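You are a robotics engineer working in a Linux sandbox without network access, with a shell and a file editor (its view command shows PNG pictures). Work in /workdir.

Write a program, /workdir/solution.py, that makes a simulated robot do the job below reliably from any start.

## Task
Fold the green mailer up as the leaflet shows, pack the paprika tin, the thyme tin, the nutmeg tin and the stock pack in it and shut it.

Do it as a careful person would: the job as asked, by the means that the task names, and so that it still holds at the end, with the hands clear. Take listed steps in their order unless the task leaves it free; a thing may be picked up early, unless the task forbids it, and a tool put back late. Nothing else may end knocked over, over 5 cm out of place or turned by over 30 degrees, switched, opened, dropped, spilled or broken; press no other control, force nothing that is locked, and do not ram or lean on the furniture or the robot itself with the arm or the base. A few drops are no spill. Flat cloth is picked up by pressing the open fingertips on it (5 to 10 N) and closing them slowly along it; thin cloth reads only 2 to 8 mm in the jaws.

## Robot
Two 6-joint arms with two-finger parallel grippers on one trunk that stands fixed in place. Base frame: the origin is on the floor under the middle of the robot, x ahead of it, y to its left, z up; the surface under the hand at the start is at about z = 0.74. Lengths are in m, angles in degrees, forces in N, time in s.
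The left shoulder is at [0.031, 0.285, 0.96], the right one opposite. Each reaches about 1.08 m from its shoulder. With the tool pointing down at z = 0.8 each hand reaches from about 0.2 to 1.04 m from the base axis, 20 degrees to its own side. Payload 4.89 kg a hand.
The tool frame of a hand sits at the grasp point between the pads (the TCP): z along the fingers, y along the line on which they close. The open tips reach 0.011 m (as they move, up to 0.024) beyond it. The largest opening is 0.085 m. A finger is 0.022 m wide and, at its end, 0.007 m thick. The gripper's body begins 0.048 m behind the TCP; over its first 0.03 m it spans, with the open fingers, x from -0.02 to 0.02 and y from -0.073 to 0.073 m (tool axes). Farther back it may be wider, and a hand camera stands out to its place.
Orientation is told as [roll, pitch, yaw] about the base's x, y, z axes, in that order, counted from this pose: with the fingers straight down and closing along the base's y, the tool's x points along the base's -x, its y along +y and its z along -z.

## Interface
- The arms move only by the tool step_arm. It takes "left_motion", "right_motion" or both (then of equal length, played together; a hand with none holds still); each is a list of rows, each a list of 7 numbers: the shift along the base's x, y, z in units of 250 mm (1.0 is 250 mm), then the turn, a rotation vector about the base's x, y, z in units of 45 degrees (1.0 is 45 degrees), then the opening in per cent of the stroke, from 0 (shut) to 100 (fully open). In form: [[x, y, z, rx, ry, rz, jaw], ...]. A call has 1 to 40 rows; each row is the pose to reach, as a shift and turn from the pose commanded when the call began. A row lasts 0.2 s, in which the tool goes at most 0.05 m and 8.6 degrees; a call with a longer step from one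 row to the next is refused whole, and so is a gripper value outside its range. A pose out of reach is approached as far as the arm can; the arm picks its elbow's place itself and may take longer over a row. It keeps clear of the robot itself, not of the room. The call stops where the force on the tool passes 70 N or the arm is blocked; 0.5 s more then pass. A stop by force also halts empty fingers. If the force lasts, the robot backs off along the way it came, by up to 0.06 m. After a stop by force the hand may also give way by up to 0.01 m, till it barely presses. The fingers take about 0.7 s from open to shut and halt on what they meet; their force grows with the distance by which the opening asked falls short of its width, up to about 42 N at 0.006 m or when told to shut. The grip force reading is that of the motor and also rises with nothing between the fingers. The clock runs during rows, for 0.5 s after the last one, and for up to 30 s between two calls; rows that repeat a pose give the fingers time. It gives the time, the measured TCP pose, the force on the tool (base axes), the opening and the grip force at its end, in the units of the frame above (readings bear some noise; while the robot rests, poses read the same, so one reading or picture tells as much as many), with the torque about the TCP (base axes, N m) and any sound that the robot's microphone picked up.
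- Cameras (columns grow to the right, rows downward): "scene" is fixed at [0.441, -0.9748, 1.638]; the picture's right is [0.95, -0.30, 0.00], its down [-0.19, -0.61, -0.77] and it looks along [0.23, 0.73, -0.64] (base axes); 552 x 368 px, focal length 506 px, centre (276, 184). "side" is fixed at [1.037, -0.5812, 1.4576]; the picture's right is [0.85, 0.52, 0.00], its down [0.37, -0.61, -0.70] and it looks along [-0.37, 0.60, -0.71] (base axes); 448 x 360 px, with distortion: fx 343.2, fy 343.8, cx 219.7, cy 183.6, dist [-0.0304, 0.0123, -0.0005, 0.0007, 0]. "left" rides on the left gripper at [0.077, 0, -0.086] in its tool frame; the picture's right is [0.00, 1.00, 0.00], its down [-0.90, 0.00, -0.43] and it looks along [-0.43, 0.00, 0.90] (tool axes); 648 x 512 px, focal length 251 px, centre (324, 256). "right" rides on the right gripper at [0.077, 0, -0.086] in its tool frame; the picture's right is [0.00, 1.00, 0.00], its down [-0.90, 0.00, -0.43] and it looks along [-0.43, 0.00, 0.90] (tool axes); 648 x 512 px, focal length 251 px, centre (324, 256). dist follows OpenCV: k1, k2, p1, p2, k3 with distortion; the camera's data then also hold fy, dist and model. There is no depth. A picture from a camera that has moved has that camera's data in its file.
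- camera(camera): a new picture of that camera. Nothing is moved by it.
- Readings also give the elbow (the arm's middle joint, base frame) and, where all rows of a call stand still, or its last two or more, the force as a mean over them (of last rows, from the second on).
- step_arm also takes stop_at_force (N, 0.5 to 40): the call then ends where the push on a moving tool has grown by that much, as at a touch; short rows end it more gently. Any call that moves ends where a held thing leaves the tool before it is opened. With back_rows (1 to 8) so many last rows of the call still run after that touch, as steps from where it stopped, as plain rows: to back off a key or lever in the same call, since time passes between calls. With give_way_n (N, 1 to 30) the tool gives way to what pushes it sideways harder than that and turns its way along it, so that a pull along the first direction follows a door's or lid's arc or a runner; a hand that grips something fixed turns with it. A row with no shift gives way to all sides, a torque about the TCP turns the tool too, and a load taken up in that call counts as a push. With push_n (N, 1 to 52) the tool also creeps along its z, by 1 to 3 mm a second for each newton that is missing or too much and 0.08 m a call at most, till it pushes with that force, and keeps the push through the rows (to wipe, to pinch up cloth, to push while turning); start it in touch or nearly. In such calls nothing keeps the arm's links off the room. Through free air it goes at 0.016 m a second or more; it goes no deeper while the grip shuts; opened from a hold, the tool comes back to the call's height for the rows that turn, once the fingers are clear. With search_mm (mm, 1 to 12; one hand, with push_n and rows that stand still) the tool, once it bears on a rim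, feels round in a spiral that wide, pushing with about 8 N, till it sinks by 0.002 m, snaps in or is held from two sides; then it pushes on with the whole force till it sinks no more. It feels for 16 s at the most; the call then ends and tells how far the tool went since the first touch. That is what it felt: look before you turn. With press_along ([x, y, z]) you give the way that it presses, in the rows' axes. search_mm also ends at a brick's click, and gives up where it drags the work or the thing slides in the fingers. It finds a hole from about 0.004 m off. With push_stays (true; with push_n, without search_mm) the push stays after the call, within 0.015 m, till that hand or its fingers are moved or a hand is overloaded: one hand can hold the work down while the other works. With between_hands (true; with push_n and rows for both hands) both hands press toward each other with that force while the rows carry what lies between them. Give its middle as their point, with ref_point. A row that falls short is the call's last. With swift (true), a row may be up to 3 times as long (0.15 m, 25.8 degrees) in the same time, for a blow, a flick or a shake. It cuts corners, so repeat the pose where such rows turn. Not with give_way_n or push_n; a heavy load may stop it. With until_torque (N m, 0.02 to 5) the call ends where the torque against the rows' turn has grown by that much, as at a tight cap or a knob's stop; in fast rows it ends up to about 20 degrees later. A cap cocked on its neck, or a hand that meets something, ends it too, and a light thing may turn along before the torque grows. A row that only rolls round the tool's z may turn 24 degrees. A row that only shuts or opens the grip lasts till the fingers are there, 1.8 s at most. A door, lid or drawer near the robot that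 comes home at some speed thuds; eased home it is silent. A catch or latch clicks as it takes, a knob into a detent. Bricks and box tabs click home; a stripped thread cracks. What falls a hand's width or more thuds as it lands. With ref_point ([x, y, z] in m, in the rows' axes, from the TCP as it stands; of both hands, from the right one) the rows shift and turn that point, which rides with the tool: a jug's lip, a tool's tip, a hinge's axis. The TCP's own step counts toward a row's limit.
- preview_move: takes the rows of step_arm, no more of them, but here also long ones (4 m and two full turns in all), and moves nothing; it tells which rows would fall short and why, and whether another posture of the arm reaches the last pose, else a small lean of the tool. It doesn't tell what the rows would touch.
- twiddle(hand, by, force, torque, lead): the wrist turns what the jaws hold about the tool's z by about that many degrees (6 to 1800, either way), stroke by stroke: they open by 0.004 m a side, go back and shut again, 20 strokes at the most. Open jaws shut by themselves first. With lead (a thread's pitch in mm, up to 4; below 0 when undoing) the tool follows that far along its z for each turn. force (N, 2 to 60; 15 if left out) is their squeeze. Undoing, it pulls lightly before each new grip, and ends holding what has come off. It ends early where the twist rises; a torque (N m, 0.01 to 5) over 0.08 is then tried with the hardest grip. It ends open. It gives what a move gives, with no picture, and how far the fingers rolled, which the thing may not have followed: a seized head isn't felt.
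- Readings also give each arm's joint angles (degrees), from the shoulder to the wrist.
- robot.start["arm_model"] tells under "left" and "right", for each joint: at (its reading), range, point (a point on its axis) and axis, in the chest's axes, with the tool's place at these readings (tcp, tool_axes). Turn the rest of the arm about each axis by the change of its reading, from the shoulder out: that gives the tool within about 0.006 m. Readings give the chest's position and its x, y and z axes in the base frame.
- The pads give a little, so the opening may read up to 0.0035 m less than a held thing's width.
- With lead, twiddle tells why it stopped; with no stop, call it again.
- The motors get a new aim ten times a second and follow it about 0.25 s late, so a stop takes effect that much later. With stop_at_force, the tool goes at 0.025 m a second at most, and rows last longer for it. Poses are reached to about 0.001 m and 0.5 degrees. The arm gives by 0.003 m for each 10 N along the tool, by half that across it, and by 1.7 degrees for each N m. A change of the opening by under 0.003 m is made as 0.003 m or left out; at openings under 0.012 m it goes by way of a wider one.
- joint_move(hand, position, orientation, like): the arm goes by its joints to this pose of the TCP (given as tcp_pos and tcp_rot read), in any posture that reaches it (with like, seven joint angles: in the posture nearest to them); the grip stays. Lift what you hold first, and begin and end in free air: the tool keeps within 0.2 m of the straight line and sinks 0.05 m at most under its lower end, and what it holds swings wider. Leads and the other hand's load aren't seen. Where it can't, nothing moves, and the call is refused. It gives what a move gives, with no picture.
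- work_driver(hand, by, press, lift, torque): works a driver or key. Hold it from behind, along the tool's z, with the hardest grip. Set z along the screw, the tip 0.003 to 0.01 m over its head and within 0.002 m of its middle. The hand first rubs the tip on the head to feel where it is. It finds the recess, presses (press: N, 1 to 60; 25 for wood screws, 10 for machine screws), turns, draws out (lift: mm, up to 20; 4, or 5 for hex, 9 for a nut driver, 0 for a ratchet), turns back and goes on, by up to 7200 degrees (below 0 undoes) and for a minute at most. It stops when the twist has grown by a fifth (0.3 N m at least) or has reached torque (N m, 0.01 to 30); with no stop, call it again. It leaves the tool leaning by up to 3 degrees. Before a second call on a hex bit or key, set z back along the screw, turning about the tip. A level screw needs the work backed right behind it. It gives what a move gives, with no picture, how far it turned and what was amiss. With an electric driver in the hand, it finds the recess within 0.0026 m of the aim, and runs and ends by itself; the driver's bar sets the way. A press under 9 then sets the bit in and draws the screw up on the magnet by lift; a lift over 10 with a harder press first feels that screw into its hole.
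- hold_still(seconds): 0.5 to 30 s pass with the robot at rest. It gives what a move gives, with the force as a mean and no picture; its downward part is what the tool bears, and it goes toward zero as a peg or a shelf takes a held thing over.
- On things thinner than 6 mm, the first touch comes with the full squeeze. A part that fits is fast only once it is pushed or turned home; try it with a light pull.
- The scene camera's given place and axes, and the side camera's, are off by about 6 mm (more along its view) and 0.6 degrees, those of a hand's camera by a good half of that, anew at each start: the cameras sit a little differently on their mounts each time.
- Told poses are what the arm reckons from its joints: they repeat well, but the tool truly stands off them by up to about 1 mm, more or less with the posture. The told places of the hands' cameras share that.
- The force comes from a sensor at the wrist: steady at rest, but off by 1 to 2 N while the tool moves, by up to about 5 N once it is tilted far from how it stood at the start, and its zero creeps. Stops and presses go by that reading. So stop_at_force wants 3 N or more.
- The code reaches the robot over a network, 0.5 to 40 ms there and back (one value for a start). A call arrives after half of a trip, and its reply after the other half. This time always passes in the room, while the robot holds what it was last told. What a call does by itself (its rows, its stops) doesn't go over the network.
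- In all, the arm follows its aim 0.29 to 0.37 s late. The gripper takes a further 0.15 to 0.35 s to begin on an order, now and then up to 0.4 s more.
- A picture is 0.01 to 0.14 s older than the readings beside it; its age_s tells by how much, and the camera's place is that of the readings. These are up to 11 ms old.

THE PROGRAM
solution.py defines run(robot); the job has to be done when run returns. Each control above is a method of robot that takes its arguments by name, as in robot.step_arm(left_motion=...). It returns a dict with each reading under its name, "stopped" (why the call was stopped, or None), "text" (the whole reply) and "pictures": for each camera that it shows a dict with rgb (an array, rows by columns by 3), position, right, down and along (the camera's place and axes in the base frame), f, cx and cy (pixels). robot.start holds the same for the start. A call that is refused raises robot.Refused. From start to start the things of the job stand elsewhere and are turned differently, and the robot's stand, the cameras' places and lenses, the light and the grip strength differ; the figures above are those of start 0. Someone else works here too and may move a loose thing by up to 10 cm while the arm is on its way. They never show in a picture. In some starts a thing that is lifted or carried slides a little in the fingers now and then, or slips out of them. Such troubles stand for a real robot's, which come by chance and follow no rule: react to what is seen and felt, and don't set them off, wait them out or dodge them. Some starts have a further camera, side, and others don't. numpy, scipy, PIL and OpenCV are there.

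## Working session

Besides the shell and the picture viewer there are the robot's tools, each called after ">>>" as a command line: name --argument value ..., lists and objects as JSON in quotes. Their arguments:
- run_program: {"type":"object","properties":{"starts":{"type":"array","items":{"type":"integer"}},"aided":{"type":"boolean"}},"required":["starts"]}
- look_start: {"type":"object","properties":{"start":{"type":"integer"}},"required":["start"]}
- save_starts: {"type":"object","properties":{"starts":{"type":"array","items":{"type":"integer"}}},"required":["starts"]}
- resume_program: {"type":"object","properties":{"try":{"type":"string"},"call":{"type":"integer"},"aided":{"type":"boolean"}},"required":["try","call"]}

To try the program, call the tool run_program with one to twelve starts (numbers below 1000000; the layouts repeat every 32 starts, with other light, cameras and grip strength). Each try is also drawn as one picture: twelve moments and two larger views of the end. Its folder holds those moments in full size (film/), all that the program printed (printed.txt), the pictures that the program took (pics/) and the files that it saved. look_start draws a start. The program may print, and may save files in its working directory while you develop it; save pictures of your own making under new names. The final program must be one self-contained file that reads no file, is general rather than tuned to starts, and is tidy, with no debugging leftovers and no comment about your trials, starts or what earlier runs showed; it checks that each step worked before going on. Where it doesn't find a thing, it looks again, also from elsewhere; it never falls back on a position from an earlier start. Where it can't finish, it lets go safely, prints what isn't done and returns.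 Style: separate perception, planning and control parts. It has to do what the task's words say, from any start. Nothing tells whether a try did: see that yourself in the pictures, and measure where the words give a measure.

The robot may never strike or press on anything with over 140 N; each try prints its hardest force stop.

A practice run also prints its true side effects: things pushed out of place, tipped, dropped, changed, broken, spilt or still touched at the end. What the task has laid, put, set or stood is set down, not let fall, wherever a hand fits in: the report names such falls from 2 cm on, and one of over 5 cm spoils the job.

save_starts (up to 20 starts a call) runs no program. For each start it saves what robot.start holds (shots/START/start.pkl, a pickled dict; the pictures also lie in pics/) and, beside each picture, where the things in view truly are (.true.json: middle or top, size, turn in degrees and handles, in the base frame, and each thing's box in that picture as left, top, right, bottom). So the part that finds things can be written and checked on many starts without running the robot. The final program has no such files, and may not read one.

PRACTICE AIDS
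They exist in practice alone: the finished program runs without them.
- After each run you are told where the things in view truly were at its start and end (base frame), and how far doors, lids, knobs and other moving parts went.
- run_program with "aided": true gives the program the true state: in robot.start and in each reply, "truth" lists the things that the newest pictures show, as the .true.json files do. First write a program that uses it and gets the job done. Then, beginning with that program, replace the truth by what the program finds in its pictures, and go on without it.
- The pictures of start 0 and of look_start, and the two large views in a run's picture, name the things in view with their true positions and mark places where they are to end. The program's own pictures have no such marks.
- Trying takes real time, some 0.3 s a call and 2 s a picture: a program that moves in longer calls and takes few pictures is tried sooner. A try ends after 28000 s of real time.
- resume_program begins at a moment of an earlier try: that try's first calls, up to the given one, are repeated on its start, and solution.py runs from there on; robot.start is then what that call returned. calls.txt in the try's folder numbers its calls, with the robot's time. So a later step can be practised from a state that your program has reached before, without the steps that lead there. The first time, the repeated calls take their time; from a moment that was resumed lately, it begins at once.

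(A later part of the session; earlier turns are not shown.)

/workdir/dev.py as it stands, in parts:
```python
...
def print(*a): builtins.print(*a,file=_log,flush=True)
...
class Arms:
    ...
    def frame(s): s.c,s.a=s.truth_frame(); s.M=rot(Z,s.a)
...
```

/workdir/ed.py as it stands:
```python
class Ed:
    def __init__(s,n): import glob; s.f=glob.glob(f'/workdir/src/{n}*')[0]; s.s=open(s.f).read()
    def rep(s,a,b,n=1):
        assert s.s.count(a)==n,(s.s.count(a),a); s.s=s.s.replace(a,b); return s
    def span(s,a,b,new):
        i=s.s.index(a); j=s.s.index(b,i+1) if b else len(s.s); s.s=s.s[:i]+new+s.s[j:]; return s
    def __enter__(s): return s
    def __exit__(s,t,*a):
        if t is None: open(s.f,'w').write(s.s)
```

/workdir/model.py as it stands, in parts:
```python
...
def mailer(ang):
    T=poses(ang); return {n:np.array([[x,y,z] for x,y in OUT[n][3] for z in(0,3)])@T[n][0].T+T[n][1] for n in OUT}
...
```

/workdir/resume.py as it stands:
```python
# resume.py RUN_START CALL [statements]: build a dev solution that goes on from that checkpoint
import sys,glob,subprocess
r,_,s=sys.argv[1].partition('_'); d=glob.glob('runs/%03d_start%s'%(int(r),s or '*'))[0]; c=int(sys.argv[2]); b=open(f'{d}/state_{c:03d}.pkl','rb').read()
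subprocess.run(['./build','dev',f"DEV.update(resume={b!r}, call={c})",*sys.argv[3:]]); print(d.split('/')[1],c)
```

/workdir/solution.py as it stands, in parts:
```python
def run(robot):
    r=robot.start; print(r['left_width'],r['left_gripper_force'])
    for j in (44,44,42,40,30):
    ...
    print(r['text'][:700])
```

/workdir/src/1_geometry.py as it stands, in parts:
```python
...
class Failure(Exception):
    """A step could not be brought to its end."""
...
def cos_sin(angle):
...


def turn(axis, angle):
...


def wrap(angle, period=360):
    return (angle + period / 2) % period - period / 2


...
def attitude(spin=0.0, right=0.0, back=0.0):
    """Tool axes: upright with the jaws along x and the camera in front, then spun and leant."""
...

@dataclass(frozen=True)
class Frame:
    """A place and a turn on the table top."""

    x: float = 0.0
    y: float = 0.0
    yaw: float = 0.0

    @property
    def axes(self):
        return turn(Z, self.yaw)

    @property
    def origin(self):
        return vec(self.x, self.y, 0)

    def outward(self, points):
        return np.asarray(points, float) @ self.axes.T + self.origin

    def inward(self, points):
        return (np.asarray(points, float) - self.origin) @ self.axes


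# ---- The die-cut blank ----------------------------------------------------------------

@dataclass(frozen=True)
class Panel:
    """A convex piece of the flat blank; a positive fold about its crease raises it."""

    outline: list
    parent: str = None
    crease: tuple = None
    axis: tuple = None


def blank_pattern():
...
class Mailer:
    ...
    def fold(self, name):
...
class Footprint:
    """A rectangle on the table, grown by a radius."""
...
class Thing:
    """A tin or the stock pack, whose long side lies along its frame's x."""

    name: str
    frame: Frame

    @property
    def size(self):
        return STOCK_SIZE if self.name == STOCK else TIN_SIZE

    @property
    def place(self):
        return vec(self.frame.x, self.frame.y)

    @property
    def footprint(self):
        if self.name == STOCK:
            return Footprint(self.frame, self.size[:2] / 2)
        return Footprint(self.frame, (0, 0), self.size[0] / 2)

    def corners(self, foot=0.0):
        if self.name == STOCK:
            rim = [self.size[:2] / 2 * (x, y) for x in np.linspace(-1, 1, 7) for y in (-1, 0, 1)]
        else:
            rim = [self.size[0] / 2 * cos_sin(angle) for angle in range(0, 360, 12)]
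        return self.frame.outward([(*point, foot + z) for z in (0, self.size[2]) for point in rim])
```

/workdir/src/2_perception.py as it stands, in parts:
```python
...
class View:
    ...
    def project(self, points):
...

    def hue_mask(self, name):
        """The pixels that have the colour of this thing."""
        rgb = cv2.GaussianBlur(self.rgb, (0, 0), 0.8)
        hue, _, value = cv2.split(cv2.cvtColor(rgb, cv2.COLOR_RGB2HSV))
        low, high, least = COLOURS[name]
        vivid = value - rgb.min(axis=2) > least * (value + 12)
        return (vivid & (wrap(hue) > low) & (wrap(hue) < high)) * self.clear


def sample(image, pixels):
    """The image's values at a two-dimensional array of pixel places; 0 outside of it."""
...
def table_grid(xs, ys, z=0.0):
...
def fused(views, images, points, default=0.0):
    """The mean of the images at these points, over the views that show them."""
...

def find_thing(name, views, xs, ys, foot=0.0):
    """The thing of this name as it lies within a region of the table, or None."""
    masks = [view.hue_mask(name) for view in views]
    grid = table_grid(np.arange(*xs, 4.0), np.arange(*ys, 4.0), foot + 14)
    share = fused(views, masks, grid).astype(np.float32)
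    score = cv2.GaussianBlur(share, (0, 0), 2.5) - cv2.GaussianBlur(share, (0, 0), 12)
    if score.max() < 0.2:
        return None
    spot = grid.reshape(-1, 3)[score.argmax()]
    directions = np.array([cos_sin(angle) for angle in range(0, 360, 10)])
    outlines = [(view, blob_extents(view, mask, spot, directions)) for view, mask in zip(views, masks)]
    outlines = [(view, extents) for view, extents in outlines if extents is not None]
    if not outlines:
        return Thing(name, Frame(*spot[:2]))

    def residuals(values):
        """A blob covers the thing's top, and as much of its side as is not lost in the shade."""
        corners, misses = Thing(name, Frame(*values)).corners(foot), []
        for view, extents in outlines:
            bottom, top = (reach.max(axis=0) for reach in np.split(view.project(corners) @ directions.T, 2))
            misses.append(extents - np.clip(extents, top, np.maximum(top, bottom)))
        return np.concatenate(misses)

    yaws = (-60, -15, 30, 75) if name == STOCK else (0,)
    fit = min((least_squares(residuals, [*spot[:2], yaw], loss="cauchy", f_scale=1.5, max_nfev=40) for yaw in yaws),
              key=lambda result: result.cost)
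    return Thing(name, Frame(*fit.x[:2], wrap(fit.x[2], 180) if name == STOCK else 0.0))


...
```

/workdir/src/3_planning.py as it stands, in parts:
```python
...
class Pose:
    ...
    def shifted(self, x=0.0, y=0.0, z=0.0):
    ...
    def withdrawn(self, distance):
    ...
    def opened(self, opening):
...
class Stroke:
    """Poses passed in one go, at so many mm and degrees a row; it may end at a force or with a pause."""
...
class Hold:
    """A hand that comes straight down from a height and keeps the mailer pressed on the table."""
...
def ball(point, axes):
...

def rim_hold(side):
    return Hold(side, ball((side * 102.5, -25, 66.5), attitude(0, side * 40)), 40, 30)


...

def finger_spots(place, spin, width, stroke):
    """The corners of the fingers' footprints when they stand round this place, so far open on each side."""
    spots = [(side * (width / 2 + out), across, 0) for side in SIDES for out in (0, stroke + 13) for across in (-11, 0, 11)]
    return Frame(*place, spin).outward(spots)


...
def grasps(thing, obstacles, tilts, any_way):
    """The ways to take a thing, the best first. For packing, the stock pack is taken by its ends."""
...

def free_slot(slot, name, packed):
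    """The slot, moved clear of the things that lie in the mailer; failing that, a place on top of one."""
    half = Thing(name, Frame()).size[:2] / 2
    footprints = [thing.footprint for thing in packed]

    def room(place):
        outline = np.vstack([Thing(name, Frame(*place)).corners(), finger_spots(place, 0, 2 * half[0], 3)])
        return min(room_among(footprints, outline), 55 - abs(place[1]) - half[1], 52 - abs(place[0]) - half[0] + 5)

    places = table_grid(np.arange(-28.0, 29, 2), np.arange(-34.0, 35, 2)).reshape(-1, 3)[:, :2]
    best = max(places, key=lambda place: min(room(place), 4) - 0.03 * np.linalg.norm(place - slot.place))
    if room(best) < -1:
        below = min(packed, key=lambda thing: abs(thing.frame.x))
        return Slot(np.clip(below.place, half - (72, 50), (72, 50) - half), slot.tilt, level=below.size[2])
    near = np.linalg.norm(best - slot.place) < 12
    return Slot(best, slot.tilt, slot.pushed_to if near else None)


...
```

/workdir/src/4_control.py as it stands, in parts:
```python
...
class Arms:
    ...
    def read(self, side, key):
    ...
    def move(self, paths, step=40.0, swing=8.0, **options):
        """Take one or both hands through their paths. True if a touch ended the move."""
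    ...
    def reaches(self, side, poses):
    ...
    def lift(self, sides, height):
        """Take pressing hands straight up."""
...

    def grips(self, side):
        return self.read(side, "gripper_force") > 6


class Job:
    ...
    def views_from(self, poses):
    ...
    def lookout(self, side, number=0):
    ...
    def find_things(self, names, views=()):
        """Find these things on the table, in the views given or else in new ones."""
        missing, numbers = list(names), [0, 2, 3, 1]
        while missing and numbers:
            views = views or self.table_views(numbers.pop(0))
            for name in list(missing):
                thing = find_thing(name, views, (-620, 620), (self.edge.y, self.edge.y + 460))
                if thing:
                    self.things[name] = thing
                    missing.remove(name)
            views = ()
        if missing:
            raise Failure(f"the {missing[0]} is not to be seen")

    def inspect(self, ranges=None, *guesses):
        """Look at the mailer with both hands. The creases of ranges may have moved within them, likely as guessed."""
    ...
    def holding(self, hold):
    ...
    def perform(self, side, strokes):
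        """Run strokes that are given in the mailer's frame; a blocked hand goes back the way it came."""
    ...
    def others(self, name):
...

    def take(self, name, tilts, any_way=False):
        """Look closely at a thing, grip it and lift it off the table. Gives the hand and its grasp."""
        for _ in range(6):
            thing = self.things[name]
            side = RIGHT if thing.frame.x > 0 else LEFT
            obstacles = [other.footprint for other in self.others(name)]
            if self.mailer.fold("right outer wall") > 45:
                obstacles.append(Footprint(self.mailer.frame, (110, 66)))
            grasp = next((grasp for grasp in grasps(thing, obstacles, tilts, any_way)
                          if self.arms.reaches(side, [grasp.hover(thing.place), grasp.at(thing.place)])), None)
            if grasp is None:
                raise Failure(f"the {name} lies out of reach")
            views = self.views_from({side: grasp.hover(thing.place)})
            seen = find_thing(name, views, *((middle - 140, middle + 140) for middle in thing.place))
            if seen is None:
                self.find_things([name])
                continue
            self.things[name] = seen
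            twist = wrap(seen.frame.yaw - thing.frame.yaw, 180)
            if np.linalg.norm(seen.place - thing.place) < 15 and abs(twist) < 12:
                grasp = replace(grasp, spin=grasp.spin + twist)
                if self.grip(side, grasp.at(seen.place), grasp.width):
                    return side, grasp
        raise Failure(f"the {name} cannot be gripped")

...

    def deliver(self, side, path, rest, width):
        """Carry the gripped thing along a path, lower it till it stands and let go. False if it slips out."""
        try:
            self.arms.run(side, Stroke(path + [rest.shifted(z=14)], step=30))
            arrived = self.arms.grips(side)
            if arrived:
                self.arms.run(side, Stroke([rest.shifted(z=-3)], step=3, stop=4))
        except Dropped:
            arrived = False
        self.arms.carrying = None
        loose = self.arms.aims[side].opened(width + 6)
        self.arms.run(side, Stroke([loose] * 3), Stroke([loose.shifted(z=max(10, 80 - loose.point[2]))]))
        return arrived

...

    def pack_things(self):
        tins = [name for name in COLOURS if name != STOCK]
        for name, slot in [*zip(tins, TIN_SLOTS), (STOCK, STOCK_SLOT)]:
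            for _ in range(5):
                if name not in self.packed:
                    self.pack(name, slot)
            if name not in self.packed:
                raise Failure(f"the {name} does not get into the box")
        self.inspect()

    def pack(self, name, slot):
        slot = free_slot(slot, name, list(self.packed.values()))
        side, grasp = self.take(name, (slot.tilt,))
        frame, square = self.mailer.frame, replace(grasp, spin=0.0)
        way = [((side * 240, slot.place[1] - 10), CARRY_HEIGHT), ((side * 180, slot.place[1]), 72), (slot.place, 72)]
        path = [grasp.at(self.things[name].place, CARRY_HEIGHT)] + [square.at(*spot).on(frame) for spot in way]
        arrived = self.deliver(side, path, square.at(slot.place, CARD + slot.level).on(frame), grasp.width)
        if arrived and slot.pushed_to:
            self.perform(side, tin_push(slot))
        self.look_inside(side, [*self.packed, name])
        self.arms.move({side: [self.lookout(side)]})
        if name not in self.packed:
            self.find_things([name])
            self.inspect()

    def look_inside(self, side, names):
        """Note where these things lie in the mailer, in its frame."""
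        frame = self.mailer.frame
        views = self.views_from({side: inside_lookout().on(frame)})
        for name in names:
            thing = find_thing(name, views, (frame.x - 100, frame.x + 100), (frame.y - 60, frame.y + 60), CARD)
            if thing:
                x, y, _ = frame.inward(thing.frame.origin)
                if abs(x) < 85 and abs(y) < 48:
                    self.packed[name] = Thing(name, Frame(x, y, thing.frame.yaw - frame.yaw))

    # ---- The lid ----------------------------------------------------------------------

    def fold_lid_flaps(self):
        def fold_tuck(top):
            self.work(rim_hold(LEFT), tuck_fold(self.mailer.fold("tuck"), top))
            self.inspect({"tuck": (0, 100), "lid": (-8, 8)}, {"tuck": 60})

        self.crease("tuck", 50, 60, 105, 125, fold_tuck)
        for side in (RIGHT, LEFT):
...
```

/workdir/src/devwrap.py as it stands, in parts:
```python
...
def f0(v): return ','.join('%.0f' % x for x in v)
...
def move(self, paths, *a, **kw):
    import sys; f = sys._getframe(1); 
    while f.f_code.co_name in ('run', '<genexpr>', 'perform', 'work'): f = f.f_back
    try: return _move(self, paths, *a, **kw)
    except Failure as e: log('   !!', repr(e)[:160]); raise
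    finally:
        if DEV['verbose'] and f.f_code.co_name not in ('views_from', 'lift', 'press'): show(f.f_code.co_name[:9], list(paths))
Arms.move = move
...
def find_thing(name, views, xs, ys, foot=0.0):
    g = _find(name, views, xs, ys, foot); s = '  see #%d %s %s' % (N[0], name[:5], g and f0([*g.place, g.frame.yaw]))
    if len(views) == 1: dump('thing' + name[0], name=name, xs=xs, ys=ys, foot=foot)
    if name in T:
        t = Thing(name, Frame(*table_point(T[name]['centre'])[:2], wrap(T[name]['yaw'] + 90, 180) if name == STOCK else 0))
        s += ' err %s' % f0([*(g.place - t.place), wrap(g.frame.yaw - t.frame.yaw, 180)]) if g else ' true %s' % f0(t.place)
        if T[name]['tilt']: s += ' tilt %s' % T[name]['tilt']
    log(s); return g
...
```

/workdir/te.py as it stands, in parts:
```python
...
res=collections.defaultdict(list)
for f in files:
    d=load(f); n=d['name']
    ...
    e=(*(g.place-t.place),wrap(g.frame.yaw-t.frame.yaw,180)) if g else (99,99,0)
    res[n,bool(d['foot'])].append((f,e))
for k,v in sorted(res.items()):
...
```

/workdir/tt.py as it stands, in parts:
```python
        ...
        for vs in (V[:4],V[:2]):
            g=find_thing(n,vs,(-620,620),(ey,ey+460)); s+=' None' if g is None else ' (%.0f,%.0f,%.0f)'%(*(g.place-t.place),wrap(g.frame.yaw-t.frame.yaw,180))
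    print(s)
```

```bash
cd /workdir && python3 - <<'EOF'
from ed import Ed
with Ed(1) as e:
    e.rep('''    """A tin or the stock pack, whose long side lies along its frame's x."""

    name: str
    frame: Frame
''','''    """A tin or the stock pack, whose long side lies along its frame's x. It is sure if its whole outline was seen."""

    name: str
    frame: Frame
    sure: bool = False
''')
with Ed(2) as e:
    e.span('''def find_thing(name''',None,'''DIRECTIONS = np.array([cos_sin(angle) for angle in range(0, 360, 10)])


def find_thing(name, views, xs, ys, foot=0.0):
    """The thing of this name as it lies within a region of the table, or None."""
    masks = [view.hue_mask(name) for view in views]
    grid = table_grid(np.arange(*xs, 4.0), np.arange(*ys, 4.0), foot + 14)
    share = fused(views, masks, grid).astype(np.float32)
    score = cv2.GaussianBlur(share, (0, 0), 2.5) - cv2.GaussianBlur(share, (0, 0), 12)
    peaks = (score == cv2.dilate(score, np.ones((15, 15)))) & (score > 0.2)
    spots = grid[peaks][np.argsort(-score[peaks])[:4]]
    return max((fit_thing(name, views, masks, spot, foot) for spot in spots), key=lambda thing: thing.sure, default=None)


def fit_thing(name, views, masks, spot, foot):
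    outlines = [(view, blob_extents(view, mask, spot)) for view, mask in zip(views, masks)]
    outlines = [(view, extents) for view, extents in outlines if extents is not None]
    if not outlines:
        return Thing(name, Frame(*spot[:2]))

    def residuals(values):
        """A blob covers the thing's top, and as much of its side as is not lost in the shade."""
        corners, misses = Thing(name, Frame(*values)).corners(foot), []
        for view, extents in outlines:
            bottom, top = (reach.max(axis=0) for reach in np.split(view.project(corners) @ DIRECTIONS.T, 2))
            misses.append((extents - np.clip(extents, top, np.maximum(top, bottom))) / view.scale(spot))
        return np.concatenate(misses)

    yaws = (-60, -15, 30, 75) if name == STOCK else (0,)
    fit = min((least_squares(residuals, [*spot[:2], yaw], loss="cauchy", f_scale=1.5, max_nfev=40) for yaw in yaws),
              key=lambda result: result.cost)
    misfit = np.abs(fit.fun).reshape(len(outlines), -1).mean(axis=1).min()
    MIS.append(misfit)
    return Thing(name, Frame(*fit.x[:2], wrap(fit.x[2], 180) if name == STOCK else 0.0), misfit < 2.5)
MIS=[]


def blob_extents(view, mask, spot):
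    """How far the coloured blob at this spot reaches in each direction, or None if it is not all in view."""
    pixel, radius = view.project(spot), 24 * view.scale(spot)
    ring = view.project(spot + 40 * np.c_[DIRECTIONS, np.zeros(len(DIRECTIONS))])
    if sample(view.clear, ring[None]).min() < 0.99:
        return None
    size = max(2, round(radius / 5))
    solid = cv2.morphologyEx(mask.astype(np.uint8), cv2.MORPH_CLOSE, np.ones((3, 3)))
    cores = cv2.morphologyEx(solid, cv2.MORPH_OPEN, np.ones((size, size)))
    _, labels, _, middles = cv2.connectedComponentsWithStats(cores)
    near = [label for label, middle in enumerate(middles) if label and np.linalg.norm(middle - pixel) < 1.1 * radius]
    rows, columns = np.nonzero(np.isin(labels, near))
    if len(rows) < 0.5 * radius**2:
        return None
    return (np.c_[columns, rows] @ DIRECTIONS.T).max(axis=0) + 0.3
''')
    e.rep('''    def hue_mask(self''','''    def scale(self, point):
        """Pixels for each mm at this point."""
        return self.focal[0] / ((point - self.eye) @ self.axes[2])

    def hue_mask(self''')
s=open('te.py').read()
s=s.replace("res[n,bool(d['foot'])].append((f,e))","res[n,bool(d['foot'])].append((f,e)); M[n,bool(d['foot'])].append(MIS[0] if MIS else -1); MIS.clear()").replace("for f in files:","M=collections.defaultdict(list)\nfor f in files:")+"    print('    mis',np.sort(M[k]).round(1))\n"
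open('te.py','w').write(s)
s=open('tt.py').read().replace("wrap(g.frame.yaw-t.frame.yaw,180))","wrap(g.frame.yaw-t.frame.yaw,180))+('' if g.sure else '?')")
open('tt.py','w').write(s)
EOF
python3 te.py; python3 tt.py
```

```text
('nutmeg tin', False) 14 median 1.3 mean [-1.1  0.6  0. ] worst 5_54/n_289(-2,1,0) 5_54/n_031(-2,0,0) 5_52/n_323(-2,0,0) 5_32/n_031(-2,1,0)
    mis [0.1 0.1 0.1 0.1 0.1 0.2 0.2 0.2 0.2 0.3 0.3 0.3 0.3 0.4]
('nutmeg tin', True) 23 median 7.9 mean [-0.7  6.2  0. ] worst 5_48/n_337(11,2,0) 5_54/n_328(-2,11,0) 4_4/n_310(10,-2,0) 5_52/n_365(3,10,0)
    mis [-1.  -1.  -1.  -1.  -1.  -1.  -1.  -1.  -1.  -1.  -1.  -1.  -1.  -1.
 -1.  -1.  -1.  -1.  -1.  -1.  -1.   0.3  0.4]
('paprika tin', False) 10 median 1.3 mean [-0.9  0.7  0. ] worst 5_52/p_306(-2,1,0) 5_54/p_272(-2,0,0) 5_32/p_308(-2,1,0) 5_48/p_041(-1,1,0)
    mis [0.  0.1 0.1 0.1 0.1 0.1 0.1 0.1 0.2 0.2]
('paprika tin', True) 30 median 9.9 mean [ 4.  -8.9  0. ] worst 4_1/p_297(8,-9,0) 5_44/p_302(8,-9,0) 5_44/p_331(8,-9,0) 5_44/p_319(8,-9,0)
    mis [-1 -1 -1 -1 -1 -1 -1 -1 -1 -1 -1 -1 -1 -1 -1 -1 -1 -1 -1 -1 -1 -1 -1 -1
 -1 -1 -1 -1 -1 -1]
('stock pack', False) 16 median 1.5 mean [-1.  -0.6 -0.1] worst 4_4/s_314(-0,-3,-0) 5_48/s_354(-1,-3,-1) 5_44/s_372(0,-2,-1) 5_43/s_021(-2,0,-1)
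    mis [0.1 0.1 0.2 0.2 0.2 0.2 0.2 0.3 0.3 0.3 0.3 0.3 0.4 0.4 0.4 0.4]
('stock pack', True) 7 median 1.0 mean [ 0.7  0.5 -0.6] worst 5_54/s_328(-1,2,1) 5_32/s_367(-0,1,-1) 5_44/s_381(1,0,1) 5_52/s_365(1,1,-2)
    mis [0.5 0.5 0.6 0.7 0.9 0.9 1.3]
('thyme tin', False) 21 median 1.6 mean [-1.1  0.8  0. ] worst 5_52/t_021(-2,2,0) 5_54/t_306(-2,-1,0) 5_52/t_340(-2,1,0) 5_43/t_038(-1,2,0)
    mis [0.1 0.1 0.1 0.1 0.1 0.1 0.1 0.1 0.1 0.1 0.1 0.1 0.1 0.1 0.2 0.2 0.2 0.2
 0.2 0.2 0.4]
('thyme tin', True) 14 median 3.3 mean [-1.   2.3  0. ] worst 5_54/t_328(-6,7,0) 5_48/t_363(1,9,0) 4_1/t_340(1,8,0) 5_52/t_365(-3,7,0)
    mis [0.2 0.3 0.3 0.4 0.5 0.8 0.9 0.9 1.8 2.1 2.2 2.3 2.6 3.5]
044_start1 | pap (1,-0,0) (1,-0,0) | nut (-2,-2,0) (-2,-2,0) | thy (0,-1,0) (-8,-2,0)? | sto (-1,0,1) (-1,0,1)
044_start4 | pap (0,-1,0) (-0,-1,0) | nut (-0,-0,0) (0,1,0) | thy (1,-1,0) (1,-1,0) | sto (12,52,16)? (4,30,-65)?
045_start32 | pap (-1,0,0) (-0,1,0) | nut (-12,8,0)? (-4,4,0)? | thy (-2,-1,0) None | sto (-2,-2,0) (-1,-2,0)
045_start43 | pap (-2,0,0) (-9,3,0)? | nut (-2,5,0) (9,4,0)? | thy (-0,1,0) (-0,1,0) | sto (-1,3,0) (-5,-24,77)?
045_start44 | pap (2,2,0) (2,2,0) | nut (0,2,0) (1,1,0) | thy (2,1,0) (3,2,0) | sto (-0,2,1) (5,6,-26)?
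045_start48 | pap (18,-9,0)? None | nut (-1,-1,0) (2,-10,0)? | thy (-1,-1,0) (0,-1,0) | sto (-2,0,-22)? None
045_start52 | pap (0,2,0) (0,2,0) | nut (-1,-1,0) (0,1,0)? | thy (-1,1,0) (-1,1,0) | sto (-0,3,1) (-5,9,48)?
045_start54 | pap (-0,2,0) (0,2,0) | nut (-3,-8,0)? (9,-16,0)? | thy (-0,-0,0) (0,1,0) | sto (-2,3,1) (-1,1,49)?
```

```bash
cd /workdir && python3 - <<'EOF'
from ed import Ed
with Ed(2) as e:
    e.rep("    MIS.append(misfit)\n","").rep("misfit < 2.5)\nMIS=[]\n","misfit < 1.5)\n")
s=open('te.py').read().replace("; M[n,bool(d['foot'])].append(MIS[0] if MIS else -1); MIS.clear()","; M[n,bool(d['foot'])].append(bool(g and g.sure))").replace("print('    mis',np.sort(M[k]).round(1))","print('    sure',sum(M[k]))")
open('te.py','w').write(s)
with Ed(3) as e:
    e.rep('''def rim_hold(side):
    return Hold(side, ball((side * 102.5,''','''def rim_hold(side):
    return Hold(side, ball((side * 100,''')
    e.span('''@dataclass(frozen=True)
class Grasp''','''def finger_spots''','''@dataclass(frozen=True)
class Grasp:
    """A way to take a thing: the jaws' turn, the hand's lean about their line, the thing's width and the squeeze."""

    spin: float
    tilt: float
    width: float
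    squeeze: float = 0.0

    def at(self, place, lift=0.0):
        axes = turn(Z, self.spin) @ attitude(0, 0, -self.tilt)
        return tip((*place, GRIP_HEIGHT + lift), axes, self.width).opened(self.width - self.squeeze)

    def hover(self, place):
        return self.at(place).withdrawn(95).opened(OPEN)


@dataclass(frozen=True)
class Slot:
    """Where a thing is to lie in the mailer, and how far the hand leans there to keep off the lid."""

    place: np.ndarray
    tilt: float

    @property
    def entry(self):
        """Where the thing is set down, as open jaws fit into the box only near its middle."""
        return vec(np.clip(self.place[0], -28, 28), self.place[1])


SLOTS = {"paprika tin": Slot(vec(-57, 24), 20), "nutmeg tin": Slot(vec(55, -16), 10),
         "thyme tin": Slot(vec(-14, -16), 10), STOCK: Slot(vec(21, 32), 20)}


''')
    e.span('''def free_slot''','''# ---- The lid ---''','''def carry_path(side, grasp, place, slot, frame):
    """Low over the table to the box's side, and over its wall to the slot."""
    y, square = slot.place[1], replace(grasp, spin=0.0)
    way = [square.at((side * 240, y - 10), CARRY_HEIGHT), square.at((side * 180, y), 75), square.at(slot.entry, 75)]
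    if side * frame.inward((*place, 0))[0] < 240:
        return [grasp.at(place, 75), way[-1].on(frame)]
    return [grasp.at(place, CARRY_HEIGHT)] + [pose.on(frame) for pose in way]


def tin_push(slot):
    """Shut fingers slide a tin that was set down in the mailer on to its slot, if that lies farther out."""
    way = np.sign(slot.place[0] - slot.entry[0])
    axes, (x, y) = attitude(0, 0, -slot.tilt), slot.entry
    start, end = x - way * 44, slot.place[0] - way * 32
    return [Stroke([tip((start, y, z), axes) for z in (88, 84, 80, 32)]),
            Stroke([tip((start, y, 11), axes)], step=5, stop=8),
            Stroke([tip((end, y, 11), axes)], step=8),
            Stroke([tip((end - way * 6, y, z), axes) for z in (14, 90)])] if way else []


def thing_drag(thing, slot):
    """The hand that draws a stray thing toward its slot, the pose in which it presses on its top, and the shift."""
    side = int(np.sign(thing.frame.x if abs(thing.frame.x) > 30 else slot.place[0]))
    spot = np.clip(thing.place, (-58, -28), (58, 32))
    shift = slot.place - thing.place
    shift[0] = side * max(side * shift[0], -25 - side * spot[0])
    tilt = np.interp(max(spot[1], slot.place[1]), [-16, 24], [10, 20])
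    return side, tip((*spot, CARD + thing.size[2]), attitude(0, 0, -tilt), 16), shift


def blocks_lid(thing):
    """Whether a thing in the mailer lies where the tuck or a wing will slide down."""
    corners = thing.corners()
    return np.abs(corners[:, 0]).max() > 88 or corners[:, 1].min() < -51


def inside_lookout(number):
    return tip(((0, 45, -45)[number], 0, 180), attitude(), OPEN)


''')
with Ed(4) as e:
    e.rep('''    def grips(self, side):
        return self.read(side, "gripper_force") > 6
''','''    def grips(self, side, force=4):
        return self.read(side, "gripper_force") > force
''')
    e.rep("find_thing(name, views, (-620, 620)","find_thing(name, views, (-620, 560)")
    e.span('''    def take(self''','''    def deliver(''','''    def choose_grasp(self, thing, tilts, any_way):
        side = RIGHT if thing.frame.x > WORK_LINE else LEFT
        obstacles = [other.footprint for other in self.others(thing.name)]
        if self.mailer.fold("right outer wall") > 45:
            obstacles.append(Footprint(self.mailer.frame, (105, 61), 20))
        for grasp in grasps(thing, obstacles, tilts, any_way):
            if self.arms.reaches(side, [grasp.hover(thing.place), grasp.at(thing.place)]):
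                return side, grasp
        raise Failure(f"the {thing.name} lies out of reach")

    def take(self, name, tilts, any_way=False):
        """Look closely at a thing, from elsewhere if the view is poor, and grip it. Gives the hand and its grasp."""
        doubts = 0
        for _ in range(8):
            thing = self.things[name]
            side, grasp = self.choose_grasp(thing, tilts, any_way)
            views = self.views_from({side: grasp.hover(thing.place).shifted(-side * (0, 55, -35)[doubts % 3])})
            seen = find_thing(name, views, *((middle - 140, middle + 140) for middle in thing.place))
            if seen is None:
                doubts += 1
                self.find_things([name])
                continue
            self.things[name] = seen
            doubts += not seen.sure
            twist = wrap(seen.frame.yaw - thing.frame.yaw, 180)
            if (seen.sure or doubts > 3) and np.linalg.norm(seen.place - thing.place) < 15 and abs(twist) < 12:
                grasp = self.grip(side, replace(grasp, spin=grasp.spin + twist), seen.place)
                if grasp:
                    return side, grasp
        raise Failure(f"the {name} cannot be gripped")

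    def grip(self, side, grasp, place):
        """Close the jaws on a thing no further than it takes to hold it. Gives that grasp, or None."""
        wide = grasp.at(place).opened(grasp.width + 24)
        way = Stroke([wide.withdrawn(distance) for distance in (85, 45, 22)])
        if not self.arms.run(side, way, Stroke([wide], step=5, stop=6)):
            for squeeze in (4, 6, 8):
                grasp = replace(grasp, squeeze=squeeze)
                self.arms.run(side, Stroke([grasp.at(place)] * 4))
                if self.arms.grips(side, 8):
                    self.arms.carrying = side
                    return grasp
                self.arms.run(side, Stroke([wide] * 3))
        self.arms.run(side, Stroke([wide.withdrawn(85)]))
        return None

''')
    e.span('''    def pack_things(''','''    # ---- The lid ---''','''    def pack_things(self):
        for name, slot in SLOTS.items():
            for _ in range(6):
                if name not in self.packed:
                    self.pack(name, slot)
            if name not in self.packed:
                raise Failure(f"the {name} does not get into the box")
            self.arrange()

    def pack(self, name, slot):
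        side, grasp = self.take(name, (slot.tilt,))
        frame = self.mailer.frame
        path = carry_path(side, grasp, self.things[name].place, slot, frame)
        if self.deliver(side, path, replace(grasp, spin=0.0).at(slot.entry, CARD).on(frame), grasp.width):
            self.perform(side, tin_push(slot))
            self.packed[name] = Thing(name, Frame(*slot.place))
        else:
            self.look_inside([name])
            if name not in self.packed:
                self.find_things([name])
                self.note_if_packed(self.things[name])

    def note_if_packed(self, thing):
        x, y, _ = self.mailer.frame.inward(thing.frame.origin)
        if abs(x) < 90 and abs(y) < 52:
            self.packed[thing.name] = replace(thing, frame=Frame(x, y, thing.frame.yaw - self.mailer.frame.yaw))

    def look_inside(self, names):
        """Note where these things lie in the mailer, in its frame."""
        self.inspect()
        frame = self.mailer.frame
        for number in range(3):
            views = self.views_from({RIGHT: inside_lookout(number).on(frame)})
            seen = [find_thing(name, views, (frame.x - 100, frame.x + 100), (frame.y - 60, frame.y + 60), CARD)
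                    for name in names]
            for thing in filter(None, seen):
                self.note_if_packed(thing)
            names = [name for name, thing in zip(names, seen) if not (thing and thing.sure)]
            if not names:
                break
        self.arms.move({RIGHT: [self.lookout(RIGHT)]})

    def arrange(self):
        """Draw the packed things to their slots, to leave room for the next one and for the lid's flaps."""
        for attempt in range(5):
            self.look_inside(list(self.packed))
            strays = [thing for name, thing in self.packed.items()
                      if blocks_lid(thing) or np.linalg.norm(thing.place - SLOTS[name].place) > 8]
            if len(self.packed) == len(SLOTS):
                strays = [thing for thing in strays if blocks_lid(thing)]
            if not strays:
                return
            self.drag(strays[-1 - attempt % len(strays)])
        self.look_inside(list(self.packed))

    def drag(self, thing):
        side, touch, shift = thing_drag(thing, SLOTS[thing.name])
        frame = self.mailer.frame
        with self.holding(rim_hold(-side)), suppress(Blocked):
            self.arms.move({side: [touch.shifted(z=z).on(frame) for z in (85, 80, 75, 45)]})
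            if self.arms.run(side, Stroke([touch.shifted(z=-6).on(frame)], step=3, stop=4)):
                start, press = self.arms.aims[side], {"push_n": 6, "press_along": [0, 0, -1]}
                self.arms.move({side: [start] * 2 + [start.shifted(*frame.axes @ (*shift, 0))]}, step=5, **press)
            self.arms.lift([side], 80)

''')
EOF
python3 resume.py 45_54 269
```

```text
045_start54 269
```

```bash
cd /workdir && python3 - <<'EOF'
from ed import Ed
with Ed(3) as e: e.rep("slot.place[0] - way * 32","slot.place[0] - way * 34")
with Ed(4) as e: e.rep("max(10, 80 - loose.point[2])","max(10, 95 - loose.point[2])")
s=open('src/devwrap.py').read()
s=s.replace("g and f0([*g.place, g.frame.yaw]))","g and f0([*g.place, g.frame.yaw]) + ('' if g.sure else '?'))")
s=s.replace("('views_from', 'lift', 'press')","('views_from', 'lift')")
open('src/devwrap.py','w').write(s)
EOF
python3 resume.py 45_54 332 "DEV.update(step=7)"
```

```text
045_start54 332
```

>>> resume_program --try "045_start54" --call 332 --aided true

```text
start 54: the program ran to its end; ended at 779 s after 107 calls; force stops 0; side effects: none; picture: runs/047_start54/film.png
truly, at the start (base frame, m): green mailer middle [0.629, 0.124, 0.741], turned -74.0 degrees; paprika tin middle [0.527, 0.406, 0.75], turned -158.0 degrees; green mailer inside top [0.633, 0.125, 0.743], turned -74.0 degrees; thyme tin middle [0.598, 0.5, 0.75], turned -138.0 degrees; nutmeg tin middle [0.52, -0.163, 0.75], turned 92.0 degrees; stock pack middle [0.611, -0.261, 0.749], turned -139.0 degrees; green mailer right inner wall middle [0.683, -0.065, 0.741], turned to 0.0 degrees (shut 90.0, open 0.0); green mailer right wall top middle [0.674, -0.034, 0.741], turned to 0.0 degrees (shut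 90.0, open 0.0); green mailer right outer wall middle [0.665, -0.003, 0.741], turned to -0.0 degrees (shut 90.0, open 0.0); green mailer right front ear middle [0.58, -0.021, 0.741], turned to -0.0 degrees (shut 90.0, open 0.0); green mailer right back ear middle [0.747, 0.027, 0.741], turned to 0.0 degrees (shut 90.0, open 0.0); green mailer front wall middle [0.545, 0.1, 0.741], turned to 0.0 degrees (shut 90.0, open 0.0); green mailer back wall middle [0.714, 0.148, 0.741], turned to -0.0 degrees (shut 90.0, open 0.0); green mailer right lid wing middle [0.829, 0.063, 0.741], turned to 0.0 degrees (shut 90.0, open 0.0); green mailer left inner wall middle [0.576, 0.314, 0.741], turned to 0.0 degrees (shut 90.0, open 0.0); green mailer left wall top middle [0.584, 0.283, 0.741], turned to 0.0 degrees (shut 90.0, open 0.0)
truly, at the end (base frame, m): green mailer middle [0.638, -0.013, 0.741], turned -84.0 degrees; paprika tin middle [0.652, 0.046, 0.753], turned -149.0 degrees; green mailer inside top [0.642, -0.013, 0.743], turned -84.0 degrees; thyme tin middle [0.62, -0.002, 0.753], turned -132.0 degrees; nutmeg tin middle [0.627, -0.072, 0.753], turned 99.0 degrees; stock pack middle [0.676, -0.027, 0.752], turned -85.0 degrees; green mailer right wall top middle [0.649, -0.113, 0.799], turned to 93.7 degrees (shut 90.0, open 0.0); green mailer left wall top middle [0.628, 0.087, 0.799], turned to 93.7 degrees (shut 90.0, open 0.0); green mailer right front ear middle [0.616, -0.116, 0.77], turned to 89.5 degrees (shut 90.0, open 0.0); green mailer right outer wall middle [0.649, -0.116, 0.771], turned to 89.5 degrees (shut 90.0, open 0.0); green mailer right lid wing middle [0.647, -0.103, 0.778], turned to 94.1 degrees (shut 90.0, open 0.0); green mailer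 left outer wall middle [0.627, 0.09, 0.771], turned to 89.5 degrees (shut 90.0, open 0.0); green mailer right inner wall middle [0.648, -0.109, 0.771], turned to 85.6 degrees (shut 90.0, open 0.0); green mailer left lid wing middle [0.628, 0.077, 0.778], turned to 92.9 degrees (shut 90.0, open 0.0); green mailer left inner wall middle [0.628, 0.083, 0.771], turned to 85.6 degrees (shut 90.0, open 0.0); green mailer left front ear middle [0.595, 0.083, 0.77], turned to 89.5 degrees (shut 90.0, open 0.0)
truly, parts that move: green mailer right inner wall turns from 90 (shut) to 0 (open) degrees: 0 at the start, 0 to 110.1 on the way, 85.6 at the end; green mailer right wall top turns from 90 (shut) to 0 (open) degrees: 0 at the start, 0 to 99.3 on the way, 93.7 at the end; green mailer right outer wall turns from 90 (shut) to 0 (open) degrees: -0 at the start, -0 to 90.5 on the way, 89.5 at the end; green mailer right front ear turns from 90 (shut) to 0 (open) degrees: -0 at the start, -48.7 to 153.1 on the way, 89.5 at the end; green mailer right back ear turns from 90 (shut) to 0 (open) degrees: 0 at the start, -45.1 to 152.7 on the way, 89.5 at the end; green mailer front wall turns from 90 (shut) to 0 (open) degrees: 0 at the start, -3.5 to 152 on the way, 89.3 at the end; green mailer back wall turns from 90 (shut) to 0 (open) degrees: -0 at the start, -0 to 152.7 on the way, 91.1 at the end; green mailer right lid wing turns from 90 (shut) to 0 (open) degrees: 0 at the start, 0 to 159.9 on the way, 94.1 at the end
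all done
```

```bash
cd /workdir; grep -v "^#3[89][0-9] fold_w\|shut_lid" runs/047_start54/log.txt | cut -c1-150 | head -70; tail -3 runs/047_start54/log.txt; python3 tv.py '047_start54/thingt_3[3-5]*' ; ls runs/047_start54/thingt*
```

```text
=== 7 pack the things #333 t591 wall 759
LOOK #336 ag 0.89 at(13,636,6.2) err(-1.0,-0.1,0.3)
  see #338 papri -47,652,0 err -2,2,0
  see #338 nutme 73,626,0 err 0,1,0
  see #338 thyme 10,603,0 err -1,1,0
  see #338 stock 26,675,3 err -2,2,-1
#339 look_insi t597 r(208,-42,150)F(-0,-0,0)w85 M(1,0,-0.3) FW=89 BW=89 LFE=90 LBE=90 LOW=90 LWT=82 LIW=97 RFE=90 RBE=90 ROW=90 RWT=85 RIW=94
#340 holding t599 r(97,-24,73)F(-0,-0,1)w0 M(1,0,-0.4)
#341 holding t601 r(97,-24,64)F(-0,-1,2)w0 M(1,0,-0.4)
#342 press t602 r(97,-24,63)F(-1,-3,13)w0 M(1,0,-0.4)
#343 drag t604 l(-8,-29,69)F(-1,0,0)w16 M(1,0,-0.4) RWT=95 RIW=86
#344 drag t608 l(-8,-29,25)F(-2,0,2)w16 M(1,0,-0.4)
#345 drag t610 l(-14,-13,25)F(1,-2,7)w16 M(1,0,-0.4)
LOOK #350 ag 0.85 at(14,636,6.2) err(-0.5,-0.1,0.1) RWT=85/94 RIW=95/86
  see #352 papri -47,652,0 err -2,2,0
  see #352 nutme 73,626,0 err 0,1,0
  see #352 thyme 1,619,0 err -2,1,0
  see #352 stock 26,675,3 err -2,1,-1
#353 look_insi t621 r(207,-43,150)F(-1,-1,-0)w85 M(1,0,-0.1)
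LOOK #356 ag 0.88 at(13,636,6.2) err(-0.6,-0.1,0.1) RWT=85/94 RIW=95/86
  see #358 papri -46,652,0 err -1,2,0
  see #358 nutme 73,626,0 err 0,1,0
  see #358 thyme 2,619,0 err -1,1,0
  see #358 stock 26,675,4 err -2,1,-0
#359 look_insi t627 r(208,-43,150)F(-0,-1,0)w85 M(1,0,-0.1)
LOOK #362 ag 0.86 at(13,636,6.2) err(-0.6,-0.2,0.1) RWT=85/94 RIW=95/86
  see #364 papri -47,652,0 err -2,2,0
  see #364 nutme 73,626,0 err 0,1,0
  see #364 thyme 1,619,0 err -2,1,0
  see #364 stock 26,675,4 err -2,1,-0
#365 look_insi t633 r(207,-43,150)F(-0,-1,0)w85 M(1,0,-0.1)
LOOK #368 ag 0.90 at(13,636,6.2) err(-0.7,-0.3,0.1) RWT=85/94 RIW=95/86
  see #370 papri -46,652,0 err -1,2,0
  see #370 nutme 73,626,0 err 0,1,0
  see #370 thyme 1,619,0 err -2,1,0
  see #370 stock 26,675,4 err -2,1,0
#371 look_insi t638 r(208,-42,150)F(-0,-1,0)w85 M(1,0,-0.1)
=== 8 fold the lid's tuck and wings #371 t638 wall 825
#372 holding t641 l(-96,-25,74)F(-1,-0,-1)w0 M(1,0,-0.1)
#373 holding t642 l(-96,-24,64)F(-0,0,-0)w0 M(1,0,-0.1)
#374 press t643 l(-96,-25,63)F(-1,-3,10)w0 M(1,0,-0.1)
#375 fold_tuck t648 r(59,60,204)F(-0,-1,1)w50 M(1,0,-0.0) LWT=95 LIW=86
#376 fold_tuck t650 r(59,61,205)F(1,-1,1)w3 M(1,0,-0.0)
#377 fold_tuck t655 r(58,31,166)F(-1,-2,1)w3 M(1,0,-0.1) T=104
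#379 fold_tuck t662 r(58,34,188)F(-1,-2,1)w3 M(1,0,-0.3) T=64
#380 fold_tuck t666 r(170,34,187)F(-1,-2,1)w30 M(1,0,-0.3)
LOOK #384 ag 0.85 at(13,636,6.3) err(-1.3,0.6,0.2) L=3/0? T=76/60? LWT=85/94 LIW=95/86 RWT=85/94 RIW=95/86
#385 holding t672 l(-97,-25,74)F(-1,-0,-1)w0 M(1,-1,-0.2) T=60
#386 holding t674 l(-97,-25,63)F(-0,0,-0)w0 M(1,-1,-0.2)
#387 press t675 l(-97,-25,62)F(-1,-3,10)w0 M(1,-1,-0.2)
LOOK #398 ag 0.82 at(12,636,6.1) err(-1.4,0.6,0.2) L=3/0? LWT=85/94 LIW=95/86 RWT=85/94 RIW=95/86 RW=96/94
#399 holding t704 r(97,-25,73)F(-0,-1,0)w0 M(1,-1,-0.1)
#400 holding t706 r(96,-25,63)F(-0,-1,1)w0 M(1,-1,-0.1)
#401 press t707 r(97,-25,62)F(0,-4,13)w0 M(1,-1,-0.1)
#402 fold_wing t712 l(-124,105,110)F(-0,0,-2)w50 M(1,-1,-0.0)
#403 fold_wing t716 l(-77,51,110)F(-3,0,-2)w50 M(1,-1,0.0) LW=121
#404 fold_wing t718 l(-67,43,110)F(-2,0,-3)w36 M(2,0,0.0) LW=131
#405 fold_wing t719 l(-61,48,110)F(-2,-0,-3)w26 M(2,0,0.0) LW=144
#406 fold_wing t720 l(-59,53,110)F(-2,-0,-1)w16 M(2,0,0.0) LW=158
#408 fold_wing t729 l(-165,51,110)F(0,1,-2)w50 M(2,0,-0.0) LW=93
LOOK #412 ag 0.77 at(13,637,6.4) err(-1.2,0.2,0.3) L=3/-0? LWT=85/94 LIW=95/86 LW=94/93 RWT=85/94 RIW=95/86
=== 9 shut the lid #412 t735 wall 1031
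#413 holding t737 r(96,-25,73)F(-0,-1,0)w0 M(1,-0,-0.4)
#414 holding t739 r(96,-25,64)F(-1,-1,1)w0 M(1,-0,-0.4)
#415 press t740 r(96,-25,62)F(-1,-4,13)w0 M(1,-0,-0.4)
   stopped #422 stopped in row 2 (left hand): the held thing left the tool; the commanded pose is now the measured one
LOOK #439 ag 0.65 at(12,637,5.9) err(-0.8,-0.6,-0.1) L=89/89? LWT=85/94 LIW=95/86 RWT=85/94 RIW=95/86
END #439 t779 wall 1123
#436 shut_lid t776 l(0,-46,120)F(-0,1,-1)w0 M(0,1,-0.5)
LOOK #439 ag 0.65 at(12,637,5.9) err(-0.8,-0.6,-0.1) L=89/89? LWT=85/94 LIW=95/86 RWT=85/94 RIW=95/86
END #439 t779 wall 1123
runs/047_start54/thingt_338.pkl
runs/047_start54/thingt_352.pkl
runs/047_start54/thingt_358.pkl
runs/047_start54/thingt_364.pkl
runs/047_start54/thingt_370.pkl
```

```bash
cd /workdir && ls runs/047_start54/film | tail -4; python3 -c "
from PIL import Image
im=Image.open('runs/047_start54/film.png'); print(im.size); w,h=im.size; im.crop((0,int(h*0.55),w,h)).save('pics/m.png')"
```

```text
08_418s.png
09_520s.png
10_712s.png
11_779s.png
(1280, 1000)
```

View /workdir/pics/m.png

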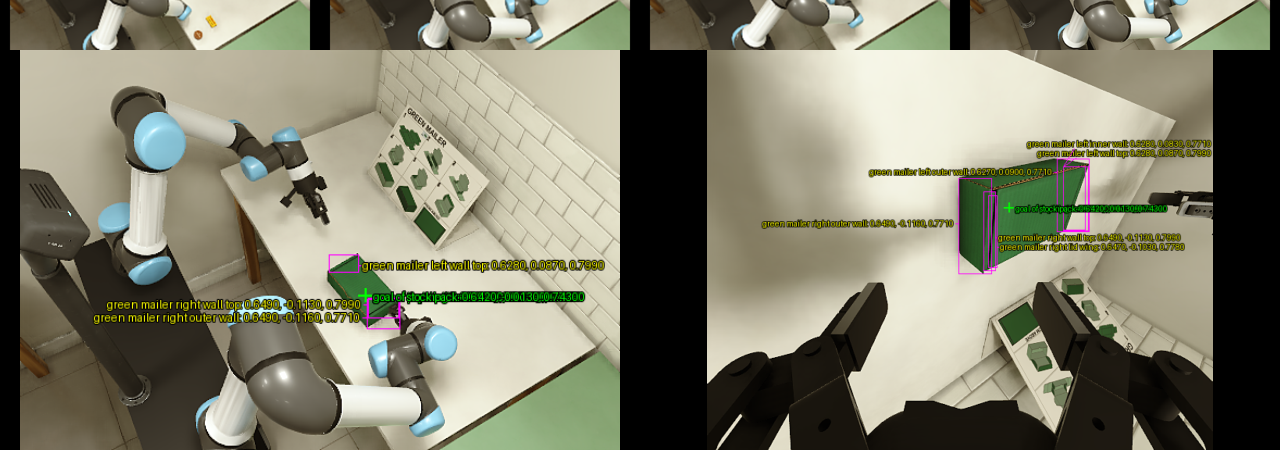

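```bash
cd /workdir && ./build dev
```

```text
(no output)
```

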